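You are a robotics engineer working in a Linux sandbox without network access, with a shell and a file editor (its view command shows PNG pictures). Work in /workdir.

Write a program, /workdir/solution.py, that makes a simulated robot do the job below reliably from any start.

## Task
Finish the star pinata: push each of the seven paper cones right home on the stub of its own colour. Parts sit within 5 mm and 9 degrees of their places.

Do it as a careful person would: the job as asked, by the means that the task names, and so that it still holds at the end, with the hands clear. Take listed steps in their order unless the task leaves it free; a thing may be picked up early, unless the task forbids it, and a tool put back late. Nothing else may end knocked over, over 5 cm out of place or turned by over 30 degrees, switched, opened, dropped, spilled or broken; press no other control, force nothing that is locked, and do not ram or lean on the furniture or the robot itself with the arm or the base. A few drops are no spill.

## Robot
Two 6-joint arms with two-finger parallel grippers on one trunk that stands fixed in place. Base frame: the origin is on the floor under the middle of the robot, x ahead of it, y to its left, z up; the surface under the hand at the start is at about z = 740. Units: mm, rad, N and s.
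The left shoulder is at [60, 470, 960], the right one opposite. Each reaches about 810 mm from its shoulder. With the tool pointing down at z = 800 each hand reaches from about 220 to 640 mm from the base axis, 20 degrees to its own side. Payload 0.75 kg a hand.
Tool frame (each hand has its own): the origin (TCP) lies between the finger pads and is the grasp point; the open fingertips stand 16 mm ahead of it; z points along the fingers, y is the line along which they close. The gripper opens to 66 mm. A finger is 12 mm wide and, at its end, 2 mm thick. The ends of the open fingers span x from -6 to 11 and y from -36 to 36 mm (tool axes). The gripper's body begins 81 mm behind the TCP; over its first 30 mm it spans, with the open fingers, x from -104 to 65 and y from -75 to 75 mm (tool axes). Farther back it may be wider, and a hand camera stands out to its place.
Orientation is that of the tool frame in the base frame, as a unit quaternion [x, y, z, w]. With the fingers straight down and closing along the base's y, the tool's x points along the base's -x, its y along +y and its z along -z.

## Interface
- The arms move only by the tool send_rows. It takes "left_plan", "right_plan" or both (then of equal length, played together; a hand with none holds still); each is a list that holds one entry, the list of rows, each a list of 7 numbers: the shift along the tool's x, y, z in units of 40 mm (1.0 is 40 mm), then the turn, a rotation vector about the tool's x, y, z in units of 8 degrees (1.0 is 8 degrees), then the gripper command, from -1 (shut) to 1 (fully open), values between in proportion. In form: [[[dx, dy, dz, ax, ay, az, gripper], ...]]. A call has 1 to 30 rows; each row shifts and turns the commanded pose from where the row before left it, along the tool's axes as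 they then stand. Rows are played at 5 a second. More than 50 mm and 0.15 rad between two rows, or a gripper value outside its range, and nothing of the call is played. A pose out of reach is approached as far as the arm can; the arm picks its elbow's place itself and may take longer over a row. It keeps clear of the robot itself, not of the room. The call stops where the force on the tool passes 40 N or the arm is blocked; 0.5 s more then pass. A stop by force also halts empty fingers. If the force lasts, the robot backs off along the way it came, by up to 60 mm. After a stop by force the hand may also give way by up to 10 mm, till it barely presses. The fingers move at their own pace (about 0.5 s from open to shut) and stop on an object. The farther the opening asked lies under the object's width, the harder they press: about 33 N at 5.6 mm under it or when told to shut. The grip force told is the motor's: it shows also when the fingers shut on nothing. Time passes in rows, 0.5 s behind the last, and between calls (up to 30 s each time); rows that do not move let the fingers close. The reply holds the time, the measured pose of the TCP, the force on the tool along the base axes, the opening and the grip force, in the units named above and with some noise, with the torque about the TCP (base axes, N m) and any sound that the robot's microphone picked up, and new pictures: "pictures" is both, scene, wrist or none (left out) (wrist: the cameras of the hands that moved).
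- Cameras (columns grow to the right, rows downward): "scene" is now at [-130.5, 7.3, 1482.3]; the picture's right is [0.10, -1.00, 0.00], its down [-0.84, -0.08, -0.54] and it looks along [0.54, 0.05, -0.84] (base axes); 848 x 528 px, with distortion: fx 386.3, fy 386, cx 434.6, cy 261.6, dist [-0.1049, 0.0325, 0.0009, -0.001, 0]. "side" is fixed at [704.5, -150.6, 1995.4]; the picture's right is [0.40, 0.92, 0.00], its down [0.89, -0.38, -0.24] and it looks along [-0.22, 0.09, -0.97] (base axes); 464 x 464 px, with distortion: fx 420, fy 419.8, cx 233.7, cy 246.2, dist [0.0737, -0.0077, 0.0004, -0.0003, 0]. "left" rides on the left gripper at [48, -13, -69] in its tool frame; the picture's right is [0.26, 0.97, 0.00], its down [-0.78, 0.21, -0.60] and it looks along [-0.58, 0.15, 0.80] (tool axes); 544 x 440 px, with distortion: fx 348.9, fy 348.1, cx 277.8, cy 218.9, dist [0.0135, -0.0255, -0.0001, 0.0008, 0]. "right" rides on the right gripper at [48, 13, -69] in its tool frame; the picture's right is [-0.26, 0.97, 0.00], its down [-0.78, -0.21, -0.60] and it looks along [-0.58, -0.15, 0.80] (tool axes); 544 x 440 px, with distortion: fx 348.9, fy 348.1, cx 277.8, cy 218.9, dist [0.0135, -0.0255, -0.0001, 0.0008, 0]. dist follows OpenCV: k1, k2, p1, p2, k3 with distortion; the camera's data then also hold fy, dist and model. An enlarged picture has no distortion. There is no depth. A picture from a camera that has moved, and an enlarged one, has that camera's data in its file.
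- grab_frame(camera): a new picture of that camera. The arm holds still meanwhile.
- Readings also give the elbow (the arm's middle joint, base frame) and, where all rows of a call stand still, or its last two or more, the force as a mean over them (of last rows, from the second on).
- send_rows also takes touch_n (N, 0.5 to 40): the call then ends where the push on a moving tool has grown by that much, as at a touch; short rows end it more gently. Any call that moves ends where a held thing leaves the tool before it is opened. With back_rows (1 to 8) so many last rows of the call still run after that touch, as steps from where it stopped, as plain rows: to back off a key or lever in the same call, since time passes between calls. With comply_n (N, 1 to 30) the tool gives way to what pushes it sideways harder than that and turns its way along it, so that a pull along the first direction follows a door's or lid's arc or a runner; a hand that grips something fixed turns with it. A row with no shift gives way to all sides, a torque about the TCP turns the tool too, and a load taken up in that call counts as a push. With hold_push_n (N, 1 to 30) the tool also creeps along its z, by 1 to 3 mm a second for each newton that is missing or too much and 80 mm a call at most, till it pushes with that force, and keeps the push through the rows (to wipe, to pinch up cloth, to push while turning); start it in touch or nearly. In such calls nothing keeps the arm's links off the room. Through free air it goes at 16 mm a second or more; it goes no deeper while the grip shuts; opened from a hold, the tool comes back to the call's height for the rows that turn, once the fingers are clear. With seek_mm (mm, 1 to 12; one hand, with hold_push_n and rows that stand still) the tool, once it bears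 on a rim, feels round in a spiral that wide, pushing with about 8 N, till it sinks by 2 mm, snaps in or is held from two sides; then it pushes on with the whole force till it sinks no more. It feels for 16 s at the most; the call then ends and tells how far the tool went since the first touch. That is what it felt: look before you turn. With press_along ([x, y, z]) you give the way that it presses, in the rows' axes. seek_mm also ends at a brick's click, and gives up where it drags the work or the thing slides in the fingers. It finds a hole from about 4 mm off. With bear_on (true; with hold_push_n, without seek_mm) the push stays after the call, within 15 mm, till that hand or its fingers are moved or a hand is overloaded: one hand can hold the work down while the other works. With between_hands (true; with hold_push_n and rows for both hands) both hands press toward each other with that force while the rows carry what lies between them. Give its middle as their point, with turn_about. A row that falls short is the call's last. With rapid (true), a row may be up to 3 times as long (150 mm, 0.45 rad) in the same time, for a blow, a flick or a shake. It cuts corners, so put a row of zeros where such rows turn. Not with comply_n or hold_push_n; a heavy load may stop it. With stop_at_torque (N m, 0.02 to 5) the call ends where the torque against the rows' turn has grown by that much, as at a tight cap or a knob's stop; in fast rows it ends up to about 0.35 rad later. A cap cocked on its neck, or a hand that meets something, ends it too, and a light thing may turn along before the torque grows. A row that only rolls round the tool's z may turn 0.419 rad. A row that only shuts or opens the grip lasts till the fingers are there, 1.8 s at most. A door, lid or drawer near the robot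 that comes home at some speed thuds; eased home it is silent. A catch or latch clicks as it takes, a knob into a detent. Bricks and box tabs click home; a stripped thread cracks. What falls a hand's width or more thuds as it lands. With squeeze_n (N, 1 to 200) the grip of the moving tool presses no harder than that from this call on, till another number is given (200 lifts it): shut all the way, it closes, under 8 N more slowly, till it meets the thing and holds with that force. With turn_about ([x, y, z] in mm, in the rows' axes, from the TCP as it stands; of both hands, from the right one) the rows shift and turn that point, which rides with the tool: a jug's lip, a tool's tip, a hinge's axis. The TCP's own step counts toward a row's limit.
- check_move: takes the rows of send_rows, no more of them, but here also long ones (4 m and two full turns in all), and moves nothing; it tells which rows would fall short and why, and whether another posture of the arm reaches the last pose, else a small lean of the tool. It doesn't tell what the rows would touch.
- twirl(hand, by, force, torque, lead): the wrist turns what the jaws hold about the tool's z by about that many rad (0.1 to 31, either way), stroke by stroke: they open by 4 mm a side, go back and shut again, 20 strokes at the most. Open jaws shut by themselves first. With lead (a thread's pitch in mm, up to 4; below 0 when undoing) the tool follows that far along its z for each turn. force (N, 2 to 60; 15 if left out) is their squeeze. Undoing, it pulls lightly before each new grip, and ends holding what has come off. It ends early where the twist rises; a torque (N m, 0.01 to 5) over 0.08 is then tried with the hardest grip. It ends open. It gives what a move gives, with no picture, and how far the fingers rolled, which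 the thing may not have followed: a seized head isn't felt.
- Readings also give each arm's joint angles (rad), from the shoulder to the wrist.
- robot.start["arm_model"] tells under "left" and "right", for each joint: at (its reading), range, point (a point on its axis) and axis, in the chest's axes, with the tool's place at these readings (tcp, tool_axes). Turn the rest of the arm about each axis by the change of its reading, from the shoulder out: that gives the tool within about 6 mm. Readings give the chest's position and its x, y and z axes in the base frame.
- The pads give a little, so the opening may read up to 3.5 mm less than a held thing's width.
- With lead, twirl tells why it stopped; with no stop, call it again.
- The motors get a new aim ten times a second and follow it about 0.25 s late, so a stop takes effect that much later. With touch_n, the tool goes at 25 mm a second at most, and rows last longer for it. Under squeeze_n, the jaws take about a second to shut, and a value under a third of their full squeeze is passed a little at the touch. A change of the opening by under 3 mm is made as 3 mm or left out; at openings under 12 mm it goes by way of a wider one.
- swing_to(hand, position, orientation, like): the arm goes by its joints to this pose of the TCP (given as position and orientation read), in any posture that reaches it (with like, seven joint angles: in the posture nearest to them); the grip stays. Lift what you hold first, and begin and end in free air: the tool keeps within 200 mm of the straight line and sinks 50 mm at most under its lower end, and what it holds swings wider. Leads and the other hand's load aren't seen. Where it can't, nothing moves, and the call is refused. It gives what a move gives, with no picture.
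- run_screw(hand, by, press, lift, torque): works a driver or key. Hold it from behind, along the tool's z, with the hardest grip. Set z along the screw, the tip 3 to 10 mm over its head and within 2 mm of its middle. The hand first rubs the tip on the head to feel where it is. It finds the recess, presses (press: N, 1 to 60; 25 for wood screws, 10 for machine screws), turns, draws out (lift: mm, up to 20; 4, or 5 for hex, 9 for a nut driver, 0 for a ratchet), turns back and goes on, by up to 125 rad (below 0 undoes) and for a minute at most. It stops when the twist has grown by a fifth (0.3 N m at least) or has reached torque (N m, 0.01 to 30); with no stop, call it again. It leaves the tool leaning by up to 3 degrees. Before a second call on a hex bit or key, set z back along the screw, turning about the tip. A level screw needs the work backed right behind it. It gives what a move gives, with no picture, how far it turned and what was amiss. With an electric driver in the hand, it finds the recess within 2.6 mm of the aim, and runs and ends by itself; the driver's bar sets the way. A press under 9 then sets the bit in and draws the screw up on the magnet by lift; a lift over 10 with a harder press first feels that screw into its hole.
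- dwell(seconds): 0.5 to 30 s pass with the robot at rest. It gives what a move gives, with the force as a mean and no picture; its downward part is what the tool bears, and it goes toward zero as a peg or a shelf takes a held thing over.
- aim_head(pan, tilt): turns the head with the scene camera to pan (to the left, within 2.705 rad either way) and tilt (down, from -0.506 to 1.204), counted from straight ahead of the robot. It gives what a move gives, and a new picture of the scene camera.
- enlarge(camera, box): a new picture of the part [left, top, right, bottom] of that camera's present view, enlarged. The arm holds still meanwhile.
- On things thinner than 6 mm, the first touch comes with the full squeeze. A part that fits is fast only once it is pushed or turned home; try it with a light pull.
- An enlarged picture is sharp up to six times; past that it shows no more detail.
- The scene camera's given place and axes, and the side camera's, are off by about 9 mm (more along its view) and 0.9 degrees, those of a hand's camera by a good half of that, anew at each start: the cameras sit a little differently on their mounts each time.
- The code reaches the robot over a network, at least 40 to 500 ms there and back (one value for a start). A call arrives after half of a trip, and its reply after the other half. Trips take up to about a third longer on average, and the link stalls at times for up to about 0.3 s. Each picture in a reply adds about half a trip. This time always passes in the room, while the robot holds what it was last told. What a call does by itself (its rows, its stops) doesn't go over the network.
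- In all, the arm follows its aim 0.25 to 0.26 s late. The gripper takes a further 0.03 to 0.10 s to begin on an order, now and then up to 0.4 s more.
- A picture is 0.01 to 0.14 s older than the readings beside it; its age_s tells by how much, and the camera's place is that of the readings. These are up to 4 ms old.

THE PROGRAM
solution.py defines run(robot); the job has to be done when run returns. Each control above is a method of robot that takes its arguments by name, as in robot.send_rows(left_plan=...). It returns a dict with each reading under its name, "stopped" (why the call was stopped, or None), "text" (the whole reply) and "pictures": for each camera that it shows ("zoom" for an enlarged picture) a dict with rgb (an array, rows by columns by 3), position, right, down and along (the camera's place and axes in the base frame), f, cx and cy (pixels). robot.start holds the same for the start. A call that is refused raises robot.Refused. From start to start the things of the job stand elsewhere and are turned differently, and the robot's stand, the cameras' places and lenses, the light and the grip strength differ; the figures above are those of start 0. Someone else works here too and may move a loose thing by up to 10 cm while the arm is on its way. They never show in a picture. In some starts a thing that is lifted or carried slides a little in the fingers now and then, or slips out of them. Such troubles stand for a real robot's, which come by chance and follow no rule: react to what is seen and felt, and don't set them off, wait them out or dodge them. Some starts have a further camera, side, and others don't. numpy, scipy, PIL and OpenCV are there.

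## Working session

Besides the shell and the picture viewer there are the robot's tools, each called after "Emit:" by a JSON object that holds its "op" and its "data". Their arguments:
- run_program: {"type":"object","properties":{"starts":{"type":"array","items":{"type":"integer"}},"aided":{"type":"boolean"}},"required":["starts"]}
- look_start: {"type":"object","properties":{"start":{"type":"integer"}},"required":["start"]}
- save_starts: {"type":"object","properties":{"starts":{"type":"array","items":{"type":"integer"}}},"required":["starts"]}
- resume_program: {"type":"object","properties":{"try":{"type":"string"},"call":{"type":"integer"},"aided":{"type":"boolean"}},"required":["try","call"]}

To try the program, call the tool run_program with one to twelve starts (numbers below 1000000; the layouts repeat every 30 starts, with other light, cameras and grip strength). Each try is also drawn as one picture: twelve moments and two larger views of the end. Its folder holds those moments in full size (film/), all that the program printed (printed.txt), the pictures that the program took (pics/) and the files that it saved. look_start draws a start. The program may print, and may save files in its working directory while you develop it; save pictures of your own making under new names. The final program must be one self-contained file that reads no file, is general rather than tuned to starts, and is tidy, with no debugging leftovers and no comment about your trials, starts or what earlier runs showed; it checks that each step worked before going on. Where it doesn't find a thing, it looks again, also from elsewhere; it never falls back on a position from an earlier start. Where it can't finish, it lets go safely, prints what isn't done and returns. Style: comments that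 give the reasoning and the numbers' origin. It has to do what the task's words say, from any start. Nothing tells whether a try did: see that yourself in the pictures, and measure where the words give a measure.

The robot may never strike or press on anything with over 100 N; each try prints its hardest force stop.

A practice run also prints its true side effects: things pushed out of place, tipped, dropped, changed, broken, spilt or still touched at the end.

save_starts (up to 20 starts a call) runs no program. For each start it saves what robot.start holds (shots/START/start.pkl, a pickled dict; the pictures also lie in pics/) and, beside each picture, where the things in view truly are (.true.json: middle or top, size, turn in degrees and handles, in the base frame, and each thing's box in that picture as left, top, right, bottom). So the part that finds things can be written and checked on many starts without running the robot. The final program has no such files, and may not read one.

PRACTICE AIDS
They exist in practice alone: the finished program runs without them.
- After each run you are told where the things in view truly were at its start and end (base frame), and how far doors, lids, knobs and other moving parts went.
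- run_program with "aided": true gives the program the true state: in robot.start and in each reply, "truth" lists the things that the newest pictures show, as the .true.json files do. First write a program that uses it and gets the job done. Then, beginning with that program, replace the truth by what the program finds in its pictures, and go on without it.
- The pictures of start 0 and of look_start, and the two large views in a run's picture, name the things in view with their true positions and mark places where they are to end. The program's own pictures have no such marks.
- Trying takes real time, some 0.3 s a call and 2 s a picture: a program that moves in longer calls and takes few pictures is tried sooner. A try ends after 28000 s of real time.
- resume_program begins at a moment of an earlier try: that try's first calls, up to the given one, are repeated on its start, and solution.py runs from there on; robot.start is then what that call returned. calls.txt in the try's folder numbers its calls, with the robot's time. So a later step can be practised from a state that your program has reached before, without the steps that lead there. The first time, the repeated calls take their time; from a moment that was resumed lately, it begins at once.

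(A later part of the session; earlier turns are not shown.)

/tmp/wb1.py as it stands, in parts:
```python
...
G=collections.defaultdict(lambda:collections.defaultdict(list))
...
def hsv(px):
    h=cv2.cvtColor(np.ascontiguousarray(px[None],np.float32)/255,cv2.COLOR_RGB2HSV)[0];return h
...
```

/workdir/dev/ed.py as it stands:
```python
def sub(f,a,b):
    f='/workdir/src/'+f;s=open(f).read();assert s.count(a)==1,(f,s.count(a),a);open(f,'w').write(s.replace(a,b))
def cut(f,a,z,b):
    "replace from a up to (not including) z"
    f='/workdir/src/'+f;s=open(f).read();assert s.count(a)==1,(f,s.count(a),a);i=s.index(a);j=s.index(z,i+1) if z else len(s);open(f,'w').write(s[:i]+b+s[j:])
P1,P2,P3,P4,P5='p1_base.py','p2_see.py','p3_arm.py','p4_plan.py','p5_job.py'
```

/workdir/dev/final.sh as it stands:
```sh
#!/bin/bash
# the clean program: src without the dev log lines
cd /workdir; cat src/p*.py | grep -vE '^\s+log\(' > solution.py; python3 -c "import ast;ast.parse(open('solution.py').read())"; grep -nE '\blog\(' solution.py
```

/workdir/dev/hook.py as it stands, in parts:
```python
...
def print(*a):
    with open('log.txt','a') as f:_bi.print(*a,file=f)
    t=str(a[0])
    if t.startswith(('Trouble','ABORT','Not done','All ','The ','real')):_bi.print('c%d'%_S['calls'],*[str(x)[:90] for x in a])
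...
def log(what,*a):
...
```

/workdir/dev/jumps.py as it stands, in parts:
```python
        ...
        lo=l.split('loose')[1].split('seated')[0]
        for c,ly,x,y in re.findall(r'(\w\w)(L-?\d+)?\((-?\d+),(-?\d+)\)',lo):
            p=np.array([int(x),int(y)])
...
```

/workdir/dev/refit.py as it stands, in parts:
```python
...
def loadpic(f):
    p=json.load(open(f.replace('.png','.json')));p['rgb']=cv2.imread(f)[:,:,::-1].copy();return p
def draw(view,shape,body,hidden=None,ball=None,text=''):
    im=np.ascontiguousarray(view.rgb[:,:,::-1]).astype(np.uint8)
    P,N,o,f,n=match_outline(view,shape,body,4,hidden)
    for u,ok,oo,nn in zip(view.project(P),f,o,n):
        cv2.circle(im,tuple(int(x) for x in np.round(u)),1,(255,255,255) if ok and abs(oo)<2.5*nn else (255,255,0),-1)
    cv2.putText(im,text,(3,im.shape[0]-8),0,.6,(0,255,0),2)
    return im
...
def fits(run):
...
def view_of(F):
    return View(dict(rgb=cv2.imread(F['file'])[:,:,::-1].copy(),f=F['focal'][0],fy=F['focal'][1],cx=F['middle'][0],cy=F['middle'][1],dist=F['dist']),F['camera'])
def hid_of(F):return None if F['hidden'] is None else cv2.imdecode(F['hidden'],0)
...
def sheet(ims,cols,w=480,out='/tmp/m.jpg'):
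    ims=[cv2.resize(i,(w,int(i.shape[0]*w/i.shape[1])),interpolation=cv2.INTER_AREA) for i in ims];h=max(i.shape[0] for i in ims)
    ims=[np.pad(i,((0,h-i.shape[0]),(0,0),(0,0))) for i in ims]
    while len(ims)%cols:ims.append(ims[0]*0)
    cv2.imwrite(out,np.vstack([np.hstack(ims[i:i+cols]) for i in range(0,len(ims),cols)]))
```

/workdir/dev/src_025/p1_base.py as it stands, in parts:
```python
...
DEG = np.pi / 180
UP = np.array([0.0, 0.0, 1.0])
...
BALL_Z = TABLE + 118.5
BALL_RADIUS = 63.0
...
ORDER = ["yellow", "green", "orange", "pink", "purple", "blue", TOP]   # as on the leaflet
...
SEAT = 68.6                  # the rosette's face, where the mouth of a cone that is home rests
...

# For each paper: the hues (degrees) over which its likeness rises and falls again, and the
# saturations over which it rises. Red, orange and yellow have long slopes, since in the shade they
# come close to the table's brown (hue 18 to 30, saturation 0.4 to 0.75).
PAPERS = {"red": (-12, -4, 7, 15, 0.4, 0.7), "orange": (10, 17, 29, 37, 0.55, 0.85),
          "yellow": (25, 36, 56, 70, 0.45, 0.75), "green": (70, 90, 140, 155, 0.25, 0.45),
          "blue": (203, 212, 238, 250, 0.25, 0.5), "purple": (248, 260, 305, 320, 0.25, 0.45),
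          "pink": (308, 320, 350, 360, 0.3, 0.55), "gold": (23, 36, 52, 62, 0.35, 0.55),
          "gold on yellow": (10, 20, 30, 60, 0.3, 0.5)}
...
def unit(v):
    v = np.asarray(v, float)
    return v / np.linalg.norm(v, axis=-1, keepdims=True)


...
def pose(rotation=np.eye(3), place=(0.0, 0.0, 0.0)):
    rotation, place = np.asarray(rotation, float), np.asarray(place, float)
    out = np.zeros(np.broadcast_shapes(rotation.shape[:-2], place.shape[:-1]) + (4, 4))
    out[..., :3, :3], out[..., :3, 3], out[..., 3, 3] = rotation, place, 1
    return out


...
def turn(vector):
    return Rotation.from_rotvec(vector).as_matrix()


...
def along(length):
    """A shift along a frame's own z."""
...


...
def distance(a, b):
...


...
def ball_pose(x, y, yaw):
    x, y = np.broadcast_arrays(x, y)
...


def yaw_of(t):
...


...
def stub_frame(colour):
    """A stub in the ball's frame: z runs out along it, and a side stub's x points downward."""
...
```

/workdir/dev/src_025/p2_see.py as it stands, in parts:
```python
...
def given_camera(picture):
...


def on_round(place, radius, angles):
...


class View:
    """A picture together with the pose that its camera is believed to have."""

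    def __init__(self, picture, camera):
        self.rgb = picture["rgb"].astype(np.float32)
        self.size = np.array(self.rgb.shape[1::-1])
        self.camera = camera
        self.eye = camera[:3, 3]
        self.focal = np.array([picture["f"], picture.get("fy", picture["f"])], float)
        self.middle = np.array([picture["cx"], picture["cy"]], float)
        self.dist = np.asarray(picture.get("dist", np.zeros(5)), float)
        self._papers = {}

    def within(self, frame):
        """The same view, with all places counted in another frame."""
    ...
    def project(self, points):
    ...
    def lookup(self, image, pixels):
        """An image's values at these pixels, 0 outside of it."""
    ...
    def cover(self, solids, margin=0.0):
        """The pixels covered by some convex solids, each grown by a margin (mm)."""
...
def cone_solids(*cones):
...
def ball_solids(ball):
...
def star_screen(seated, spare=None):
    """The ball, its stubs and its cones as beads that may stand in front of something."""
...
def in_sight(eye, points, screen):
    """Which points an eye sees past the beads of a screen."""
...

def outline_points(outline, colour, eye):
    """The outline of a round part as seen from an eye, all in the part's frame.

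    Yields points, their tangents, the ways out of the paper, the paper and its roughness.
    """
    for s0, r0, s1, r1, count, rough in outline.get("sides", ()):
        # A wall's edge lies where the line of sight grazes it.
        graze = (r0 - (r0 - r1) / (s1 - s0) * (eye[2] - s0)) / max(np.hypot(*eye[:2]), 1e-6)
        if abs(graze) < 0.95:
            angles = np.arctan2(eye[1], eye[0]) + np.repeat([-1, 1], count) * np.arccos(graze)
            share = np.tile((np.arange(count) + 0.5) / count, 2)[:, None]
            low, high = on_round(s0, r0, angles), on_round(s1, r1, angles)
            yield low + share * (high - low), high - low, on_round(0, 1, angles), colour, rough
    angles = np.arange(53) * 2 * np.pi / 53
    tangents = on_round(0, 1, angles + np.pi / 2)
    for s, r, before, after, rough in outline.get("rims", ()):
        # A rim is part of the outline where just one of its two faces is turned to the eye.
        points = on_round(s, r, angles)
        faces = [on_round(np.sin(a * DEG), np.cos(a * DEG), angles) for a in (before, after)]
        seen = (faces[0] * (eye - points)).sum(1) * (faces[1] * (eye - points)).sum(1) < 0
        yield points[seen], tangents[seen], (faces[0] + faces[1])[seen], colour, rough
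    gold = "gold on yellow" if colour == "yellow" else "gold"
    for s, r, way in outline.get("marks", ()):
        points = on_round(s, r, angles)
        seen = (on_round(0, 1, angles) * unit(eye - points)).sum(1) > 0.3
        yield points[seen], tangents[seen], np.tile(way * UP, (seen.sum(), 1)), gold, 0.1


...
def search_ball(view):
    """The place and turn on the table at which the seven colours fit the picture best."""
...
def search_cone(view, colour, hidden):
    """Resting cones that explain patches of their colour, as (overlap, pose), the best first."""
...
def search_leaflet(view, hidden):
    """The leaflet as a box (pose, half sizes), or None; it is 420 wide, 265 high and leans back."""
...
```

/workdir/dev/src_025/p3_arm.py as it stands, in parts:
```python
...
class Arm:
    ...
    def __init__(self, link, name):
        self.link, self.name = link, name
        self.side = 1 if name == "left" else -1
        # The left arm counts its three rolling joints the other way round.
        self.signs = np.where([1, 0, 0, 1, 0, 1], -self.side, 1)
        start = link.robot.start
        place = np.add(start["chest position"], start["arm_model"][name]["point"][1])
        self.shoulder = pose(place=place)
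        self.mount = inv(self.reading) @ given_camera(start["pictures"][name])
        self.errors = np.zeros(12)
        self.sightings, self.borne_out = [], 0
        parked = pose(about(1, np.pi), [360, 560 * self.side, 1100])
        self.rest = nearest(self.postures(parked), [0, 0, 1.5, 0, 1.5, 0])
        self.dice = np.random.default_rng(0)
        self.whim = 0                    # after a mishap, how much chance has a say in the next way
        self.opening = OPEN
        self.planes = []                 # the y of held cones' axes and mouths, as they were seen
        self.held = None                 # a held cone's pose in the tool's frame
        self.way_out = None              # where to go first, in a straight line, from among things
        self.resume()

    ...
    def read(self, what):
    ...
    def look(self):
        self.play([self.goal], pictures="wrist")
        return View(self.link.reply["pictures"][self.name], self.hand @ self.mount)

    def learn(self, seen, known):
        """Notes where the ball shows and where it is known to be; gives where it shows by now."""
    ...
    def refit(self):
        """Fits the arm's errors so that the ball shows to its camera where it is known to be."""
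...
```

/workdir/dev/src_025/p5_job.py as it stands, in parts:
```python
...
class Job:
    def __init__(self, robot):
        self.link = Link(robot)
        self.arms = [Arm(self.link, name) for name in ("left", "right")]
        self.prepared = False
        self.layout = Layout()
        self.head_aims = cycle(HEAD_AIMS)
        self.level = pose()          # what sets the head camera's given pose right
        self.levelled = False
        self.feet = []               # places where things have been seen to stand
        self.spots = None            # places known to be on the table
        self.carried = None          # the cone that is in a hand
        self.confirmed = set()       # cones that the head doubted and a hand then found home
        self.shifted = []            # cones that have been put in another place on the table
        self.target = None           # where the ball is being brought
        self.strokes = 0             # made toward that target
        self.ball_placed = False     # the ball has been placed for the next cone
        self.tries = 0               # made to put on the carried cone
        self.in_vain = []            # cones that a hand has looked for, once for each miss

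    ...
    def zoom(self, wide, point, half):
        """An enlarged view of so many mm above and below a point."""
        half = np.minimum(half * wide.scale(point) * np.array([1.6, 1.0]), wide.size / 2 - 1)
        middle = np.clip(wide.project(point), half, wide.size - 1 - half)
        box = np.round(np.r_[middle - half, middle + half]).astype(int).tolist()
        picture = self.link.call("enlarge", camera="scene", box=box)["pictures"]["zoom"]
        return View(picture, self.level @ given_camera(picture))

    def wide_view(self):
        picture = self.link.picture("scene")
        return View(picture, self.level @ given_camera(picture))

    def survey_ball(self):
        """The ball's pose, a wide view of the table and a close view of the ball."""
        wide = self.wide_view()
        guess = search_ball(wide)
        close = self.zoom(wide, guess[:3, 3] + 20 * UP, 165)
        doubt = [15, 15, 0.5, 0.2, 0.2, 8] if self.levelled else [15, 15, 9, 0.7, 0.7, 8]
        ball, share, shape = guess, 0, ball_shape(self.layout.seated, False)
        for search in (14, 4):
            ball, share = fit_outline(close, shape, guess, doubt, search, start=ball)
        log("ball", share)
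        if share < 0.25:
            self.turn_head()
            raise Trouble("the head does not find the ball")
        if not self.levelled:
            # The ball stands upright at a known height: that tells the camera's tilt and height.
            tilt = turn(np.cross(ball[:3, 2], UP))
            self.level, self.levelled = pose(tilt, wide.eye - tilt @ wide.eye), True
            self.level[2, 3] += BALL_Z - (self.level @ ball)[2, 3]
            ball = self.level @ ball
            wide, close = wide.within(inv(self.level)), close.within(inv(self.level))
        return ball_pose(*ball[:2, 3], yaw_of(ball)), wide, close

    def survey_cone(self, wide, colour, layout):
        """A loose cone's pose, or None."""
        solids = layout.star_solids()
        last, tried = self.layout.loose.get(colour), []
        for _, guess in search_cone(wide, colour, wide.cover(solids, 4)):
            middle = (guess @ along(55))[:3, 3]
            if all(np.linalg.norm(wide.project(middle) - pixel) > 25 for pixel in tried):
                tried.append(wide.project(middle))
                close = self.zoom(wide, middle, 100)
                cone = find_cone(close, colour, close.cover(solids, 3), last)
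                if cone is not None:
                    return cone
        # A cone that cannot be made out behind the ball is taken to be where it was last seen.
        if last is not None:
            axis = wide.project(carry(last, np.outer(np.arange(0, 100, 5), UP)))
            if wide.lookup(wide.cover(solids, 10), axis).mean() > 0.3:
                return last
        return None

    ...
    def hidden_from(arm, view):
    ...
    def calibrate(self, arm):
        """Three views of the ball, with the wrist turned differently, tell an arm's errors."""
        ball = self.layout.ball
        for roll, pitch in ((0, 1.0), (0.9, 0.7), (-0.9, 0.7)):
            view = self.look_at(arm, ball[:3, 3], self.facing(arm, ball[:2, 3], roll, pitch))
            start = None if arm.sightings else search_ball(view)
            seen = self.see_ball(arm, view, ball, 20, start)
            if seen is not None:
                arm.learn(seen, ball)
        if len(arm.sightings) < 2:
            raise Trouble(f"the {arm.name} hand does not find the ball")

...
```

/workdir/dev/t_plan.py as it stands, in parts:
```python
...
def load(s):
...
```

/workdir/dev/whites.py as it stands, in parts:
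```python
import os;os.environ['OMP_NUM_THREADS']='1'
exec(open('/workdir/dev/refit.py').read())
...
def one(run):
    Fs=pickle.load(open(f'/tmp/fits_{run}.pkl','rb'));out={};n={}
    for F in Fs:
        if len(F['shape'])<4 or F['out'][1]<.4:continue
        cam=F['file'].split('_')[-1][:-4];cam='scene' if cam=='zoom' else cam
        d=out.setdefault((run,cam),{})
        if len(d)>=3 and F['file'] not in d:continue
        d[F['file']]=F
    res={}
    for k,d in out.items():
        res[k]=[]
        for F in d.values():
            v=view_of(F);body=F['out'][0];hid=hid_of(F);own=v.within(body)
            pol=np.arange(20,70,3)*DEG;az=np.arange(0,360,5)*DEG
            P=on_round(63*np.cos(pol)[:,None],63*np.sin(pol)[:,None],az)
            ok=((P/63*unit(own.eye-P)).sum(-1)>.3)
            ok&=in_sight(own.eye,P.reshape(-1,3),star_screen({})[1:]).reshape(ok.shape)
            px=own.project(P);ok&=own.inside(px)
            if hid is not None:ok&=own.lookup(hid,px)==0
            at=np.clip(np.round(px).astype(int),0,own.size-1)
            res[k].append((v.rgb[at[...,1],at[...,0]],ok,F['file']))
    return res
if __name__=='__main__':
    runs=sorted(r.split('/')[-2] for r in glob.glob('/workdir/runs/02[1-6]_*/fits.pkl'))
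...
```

```bash
cd /workdir && cat > /tmp/e1.py <<'EOF'
exec(open('/workdir/dev/ed.py').read())
sub(P1,'''# For each paper: the hues (degrees) over which its likeness rises and falls again, and the
# saturations over which it rises. Red, orange and yellow have long slopes, since in the shade they
# come close to the table's brown (hue 18 to 30, saturation 0.4 to 0.75).
''','''# The ball's white fringe under average light. Each camera is balanced to show it so.
WHITE = np.array([1.075, 1.0, 0.885])
# For each paper: the hues (degrees) over which its likeness rises and falls again, and the
# saturations over which it rises. Red, orange and yellow have long slopes, since in the shade they
# come close to the table's brown (hue 18 to 30, saturation 0.4 to 0.75).
''')
sub(P1,'''"purple": (248, 260, 305, 320, 0.25, 0.45),''','''"purple": (248, 260, 310, 324, 0.25, 0.45),''')
sub(P1,'''"pink": (308, 320, 350, 360, 0.3, 0.55)''','''"pink": (310, 322, 350, 360, 0.3, 0.55)''')
sub(P2,'''    def __init__(self, picture, camera):
        self.rgb = picture["rgb"].astype(np.float32)
''','''    def __init__(self, picture, camera, gains=1.0):
        self.rgb = (picture["rgb"] * gains).astype(np.float32)
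''')
sub(P2,'''def outline_points(outline''','''def white_balance(view, ball, hidden):
    """Gains for red, green and blue that take the light's and the camera's cast out of a view."""
    # The white fringe runs round the ball 26 to 38 degrees from its top.
    slopes = np.array([[29], [32], [35]]) * DEG
    ways = on_round(np.cos(slopes), np.sin(slopes), np.arange(0, 360, 5) * DEG).reshape(-1, 3)
    own, points = view.within(ball), BALL_RADIUS * ways
    pixels = own.project(points)
    seen = (((ways * unit(own.eye - points)).sum(1) > 0.3) & (own.lookup(1 - hidden, pixels) > 0)
            & in_sight(own.eye, points, star_screen({})[1:]))
    if seen.sum() < 15:
        return 1.0
    columns, rows = np.round(pixels[seen]).astype(int).T
    whites = view.rgb[rows, columns] + 1
    return np.clip(WHITE / np.median(whites / whites[:, 1:2], 0), 0.75, 1.3)


def outline_points(outline''')
sub(P3,'''        self.errors = np.zeros(12)
        self.sightings, self.borne_out''','''        self.gains = 1.0                 # the camera's white balance
        self.errors = np.zeros(12)
        self.sightings, self.borne_out''')
sub(P3,'''self.hand @ self.mount)''','''self.hand @ self.mount, self.gains)''')
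sub(P5,'''        self.levelled = False
        self.feet''','''        self.levelled = False
        self.gains = 1.0             # its white balance
        self.feet''')
sub(P5,'''["pictures"]["zoom"]
        return View(picture, self.level @ given_camera(picture))

    def wide_view(self):
        picture = self.link.picture("scene")
        return View(picture, self.level @ given_camera(picture))
''','''["pictures"]["zoom"]
        return self.head_view(picture)

    def head_view(self, picture):
        return View(picture, self.level @ given_camera(picture), self.gains)
''')
sub(P5,'''        wide = self.wide_view()
''','''        wide = self.head_view(self.link.picture("scene"))
''')
cut(P5,'''        if not self.levelled:
            # The ball stands''','''    def survey_cone''','''        if self.levelled:
            return ball_pose(*ball[:2, 3], yaw_of(ball)), wide, close
        # The ball stands upright at a known height: that tells the camera's tilt and height.
        tilt = turn(np.cross(ball[:3, 2], UP))
        self.level, self.levelled = pose(tilt, wide.eye - tilt @ wide.eye), True
        self.level[2, 3] += BALL_Z - (self.level @ ball)[2, 3]
        self.gains = self.gains * white_balance(close, ball, close.cover([]))
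        return self.survey_ball()

''')
sub(P5,'''        """Three views of the ball, with the wrist turned differently, tell an arm's errors."""''',
'''        """Three views of the ball tell an arm's errors and its camera's cast."""''')
sub(P5,'''            if seen is not None:
                arm.learn(seen, ball)
        if len''','''            if seen is not None:
                arm.gains = arm.gains * white_balance(view, seen, self.hidden_from(arm, view))
                arm.learn(seen, ball)
        if len''')
EOF
python3 /tmp/e1.py; dev/final.sh
cat > /tmp/wb3.py <<'EOF'
exec(open('/tmp/wb2.py').read().split("for paper in")[0])
for k,g in G.items():
    if 'red_cone' in g:
        h=hsv(np.vstack(g['red_cone']));m=np.median((h[:,0]+180)%360-180)
        if m<-6:print(k,m,[f for r,cam,c,kind,f,px in R if (r,cam)==k and c=='red' and kind=='cone'][:4])
EOF
python3 /tmp/wb3.py
```

```text
543:    for label in [k for k in np.argsort(np.abs(np.log(size / 2500))) if k and likely[k]][:4]:
640:    brightness = np.mean([np.log(p["rgb"].max(2) + 10.0) for p in pictures], 0)
186 186 mean [0.0729999989271164, 0.0, -0.12600000202655792] sd [0.04 0.   0.04] min [-0.05  0.   -0.23] max [0.21 0.   0.01] within [0. 0. 0.] [0.07 0.   0.02]
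ref [0.07329056411981583, 0.0, -0.1229681745171547]
('025_start62', 'right') -27.499786 ['/workdir/runs/025_start62/pics/356_right.png']
```

```bash
cd /workdir && grep -E "^c35[0-9]|^c34[0-9]" runs/025_start62/log.txt | cut -c1-200; cat > /tmp/v.py <<'EOF'
exec(open('/workdir/dev/refit.py').read())
Fs=[F for F in pickle.load(open('/tmp/fits_025_start62.pkl','rb')) if F['file'].endswith('356_right.png')]
print([(F['who'],F['shape'][0][1],F['out'][1],F['call']) for F in Fs])
sheet([draw(view_of(F),F['shape'],F['out'][0],hid_of(F),text=f"{F['shape'][0][1]} {F['out'][1]:.2f}") for F in Fs],3)
EOF
python3 /tmp/v.py
```

```text
c340 t610 see_cone purple 0.99 [-0.6  0.4  0. ] [0.1 0.1 0. ]
c345 t620 see_held purple 0.81 [-1.9  1.  -0.3] [-0.  -0.1 -0. ] gap 42.2
c347 t625 see_held purple 0.81 [-2.   0.9 -0.2] [-0.  -0.2 -0. ] gap 42.2
c347 t625 see_ball 0.94 [ 1.  -2.   0.7] [-0.5 -1.3 -0. ]
c351 t634 see_held purple 0.85 [-3.5  1.  -0.2] [-0.1  1.   0. ] gap 42.0
c351 t634 see_ball 0.96 [-0.9  1.3 -1.2] [-0.2  0.2  0.1]
c353 t638 see_held purple 0.82 [-3.6  1.  -0.3] [-0.   1.1  0. ] gap 42.0
c353 t638 see_ball 0.83 [-0.4  0.3  0.7] [ 0.  -0.   0.1]
c355 t640 see_held purple 0.82 [-3.5  1.  -0.2] [-0.  1.  0.] gap 42.0
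c355 t640 see_ball 0.60 [-0.1 -0.4 -0.3] [-0.  0. -0.]
[('<genexpr>', 'pink', 1.0, 314), ('<genexpr>', 'pink', 1.0, 314), ('<genexpr>', 'pink', 1.0, 314), ('see_ball', 'yellow', 0.8297872340425532, 314), ('see_ball', 'yellow', 0.8297872340425532, 314), ('see_cone', 'red', 0.984, 445)]
```

View /tmp/m.jpg

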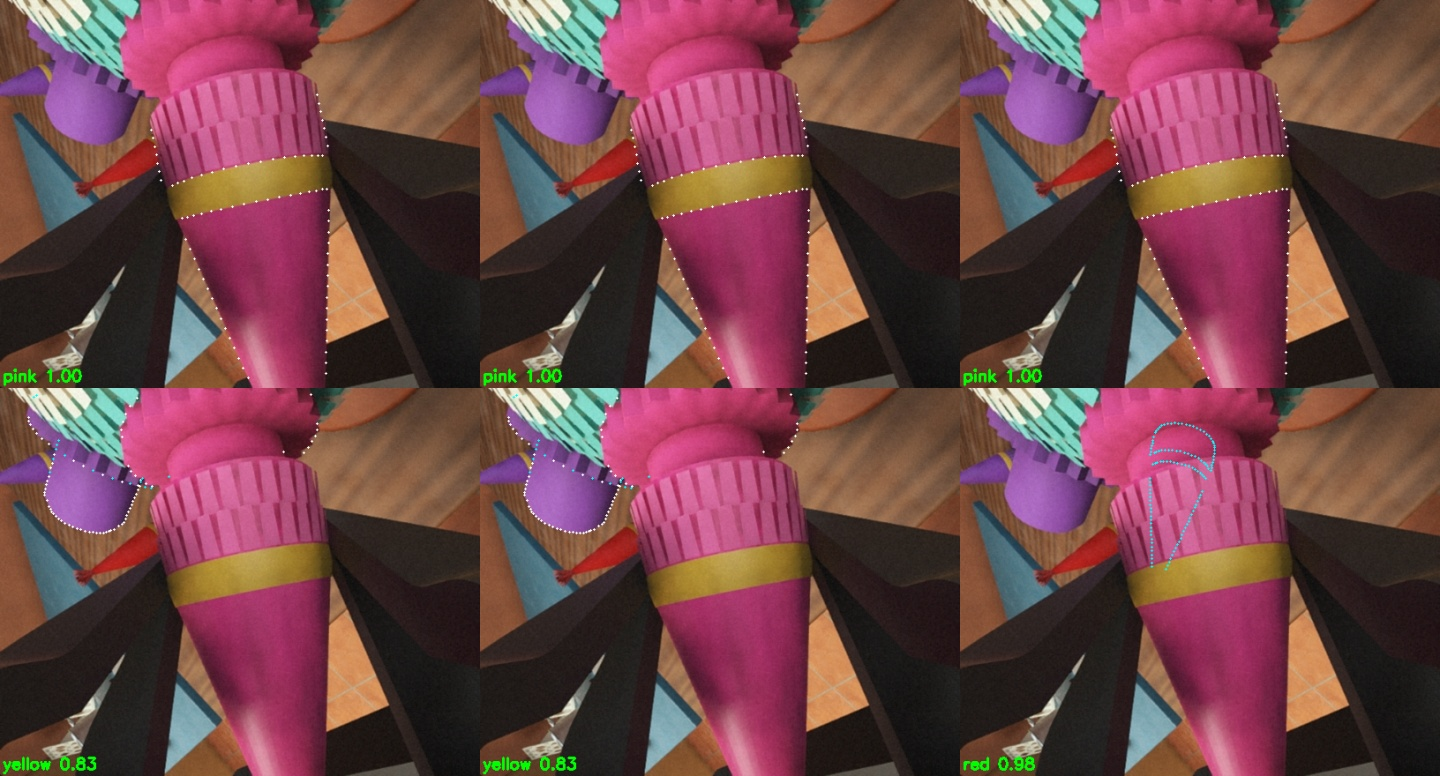

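```bash
cd /workdir && cat > dev/t_survey.py <<'EOF'
import os;os.environ['OMP_NUM_THREADS']='1'
exec(open('/workdir/dev/refit.py').read())
import re
cv2.setNumThreads(1)
from multiprocessing import Pool
FULL={c[:2]:c for c in ORDER}
def surveys(run):
    Fs=pickle.load(open(f'/tmp/fits_{run}.pkl','rb'));B={}
    for F in Fs:
        if F['who'] in('survey_ball','survey') and len(F['shape'])>3 and 'zoom' in F['file']:B[F['call']]=F
    out=[];lines=[l for l in open(f'/workdir/runs/{run}/log.txt') if 'SURVEY' in l]
    for l in lines:
        c=int(l.split()[0][1:]);k=[x for x in B if x<=c]
        if not k:continue
        F=B[max(k)];n=int(os.path.basename(F['file'])[:3]) if os.path.basename(F['file'])[3]=='_' else int(os.path.basename(F['file'])[:4])
        f=os.path.dirname(F['file'])+f'/{n-1:03d}_scene.png'
        if not os.path.exists(f):continue
        lo=l.split('loose')[1].split('seated')[0];se=l.split('seated')[1].split('missing')[0]
        P={FULL[c]:(np.array([int(x),int(y)]),ly) for c,ly,x,y in re.findall(r'(\w\w)(L-?\d+)?\((-?\d+),(-?\d+)\)',lo)}
        out.append((F,f,P,[FULL[c] for c in re.findall(r'([a-z]{2})\[',se)]))
    return out
def one(a):
    run,wb,cast=a;S=surveys(run);res=[]
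    if len(S)<2:return res
    r=np.random.default_rng(abs(hash(run))%1000);tint=np.exp(r.normal(size=3)*.05)*r.uniform(.85,1.2) if cast else 1
    F=S[1][0];z=view_of(F);z.rgb=(z.rgb*tint).clip(0,255).astype(np.float32)
    g=white_balance(z,F['out'][0],z.cover([])) if wb else 1.
    for F,f,P,seated in S[1::3]:
        p=loadpic(f);p['rgb']=(p['rgb']*tint).clip(0,255);v=View(p,F['camera'],g);ball=F['out'][0]
        solids=ball_solids(ball)+cone_solids(*(ball@stub_frame(c)@along(SEAT) for c in seated));hid=v.cover(solids,4)
        b=search_ball(v);res.append((run,f,'ball',0 if distance(b,ball)<25 else -1,0))
        if not seated:
            lf=search_leaflet(v,hid);res.append((run,f,'leaf',-1 if lf is None else 0 if lf[0][1,3]<0 and lf[0][0,3]<1000 else -2,0))
        for c,(xy,ly) in P.items():
            if xy[0]<230:continue
            tried=[];rank=-1
            for o,gs in search_cone(v,c,hid):
                m=v.project((gs@along(55))[:3,3])
                if all(np.linalg.norm(m-t)>25 for t in tried):
                    tried.append(m)
                    if np.linalg.norm(m-v.project(np.r_[xy,770]))<40 and rank<0:rank=len(tried)-1
            res.append((run,f,c,rank,len(tried)))
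    return res
if __name__=='__main__':
    runs=sorted(r.split('/')[-2] for r in glob.glob('/workdir/runs/02[3-6]_*/fits.pkl'))
    for wb,cast in eval(sys.argv[1]):
        with Pool(2) as p:R=sum(p.map(one,[(r,wb,cast) for r in runs],chunksize=1),[])
        print('wb',wb,'cast',cast,len(R))
        for c in ['ball','leaf']+ORDER:
            X=[x for x in R if x[2]==c];print('  ',c,len(X),'extra',sum(max(x[4]-1,0) for x in X),'bad',[(x[0][2:].replace('_start',':'),os.path.basename(x[1])[:3],x[3]) for x in X if x[3]][:14])
EOF
time python3 dev/t_survey.py "[(0,0),(1,0),(0,1),(1,1)]"
```

```text
wb 0 cast 0 1117
   ball 201 extra 0 bad []
   leaf 67 extra 0 bad [('3:11', '029', -1), ('3:20', '030', -1), ('3:23', '031', -1), ('6:46', '049', -1), ('6:50', '031', -1)]
   yellow 71 extra 0 bad []
   green 94 extra 0 bad []
   orange 97 extra 27 bad []
   pink 115 extra 5 bad []
   purple 132 extra 0 bad [('6:47', '539', -1)]
   blue 157 extra 0 bad []
   red 183 extra 6 bad []
wb 1 cast 0 1117
   ball 201 extra 0 bad []
   leaf 67 extra 0 bad [('3:11', '029', -1), ('3:20', '030', -1), ('3:23', '031', -1), ('5:71', '030', -1), ('6:50', '031', -1)]
   yellow 71 extra 0 bad []
   green 94 extra 0 bad []
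   orange 97 extra 19 bad []
   pink 115 extra 0 bad []
   purple 132 extra 0 bad []
   blue 157 extra 0 bad []
   red 183 extra 0 bad []
wb 0 cast 1 1117
   ball 201 extra 0 bad []
   leaf 67 extra 0 bad [('3:11', '029', -1), ('3:20', '030', -1), ('3:23', '031', -1), ('4:28', '030', -1), ('6:43', '030', -1), ('6:46', '049', -1), ('6:50', '031', -1)]
   yellow 71 extra 3 bad [('5:61', '028', -1), ('5:61', '119', -1), ('6:46', '049', -1)]
   green 94 extra 0 bad []
   orange 97 extra 24 bad [('5:61', '028', 1), ('5:61', '119', 1)]
   pink 115 extra 13 bad []
   purple 132 extra 0 bad [('6:43', '030', -1), ('6:47', '539', -1)]
   blue 157 extra 6 bad []
   red 183 extra 22 bad [('6:46', '226', -1), ('6:46', '407', -1), ('6:46', '574', -1)]
wb 1 cast 1 1117
   ball 201 extra 0 bad []
   leaf 67 extra 0 bad [('3:11', '029', -1), ('3:20', '030', -1), ('3:23', '031', -1), ('5:71', '030', -1), ('6:43', '030', -1), ('6:50', '031', -1)]
   yellow 71 extra 0 bad [('6:43', '030', -1)]
   green 94 extra 0 bad []
   orange 97 extra 20 bad []
   pink 115 extra 5 bad []
   purple 132 extra 0 bad []
   blue 157 extra 0 bad []
   red 183 extra 5 bad []
real	6m25.708s
user	11m36.322s
sys	0m45.222s
```

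```bash
cd /workdir; ls; wc -l src/*.py solution.py; cat dev/final.sh; cat dev/build.sh
```

```text
dev
ov.py
pics
runs
shots
solution.py
src
start0
   181 src/p1_base.py
   476 src/p2_see.py
   304 src/p3_arm.py
   523 src/p4_plan.py
   618 src/p5_job.py
  2091 solution.py
  4193 total
#!/bin/bash
# the clean program: src without the dev log lines
cd /workdir; cat src/p*.py | grep -vE '^\s+log\(' > solution.py; python3 -c "import ast;ast.parse(open('solution.py').read())"; grep -nE '\blog\(' solution.py
#!/bin/bash
# build.sh extra files... -> solution.py
cd /workdir; cat src/p*.py "$@" > solution.py; python3 -c "import ast;ast.parse(open('solution.py').read())"
```

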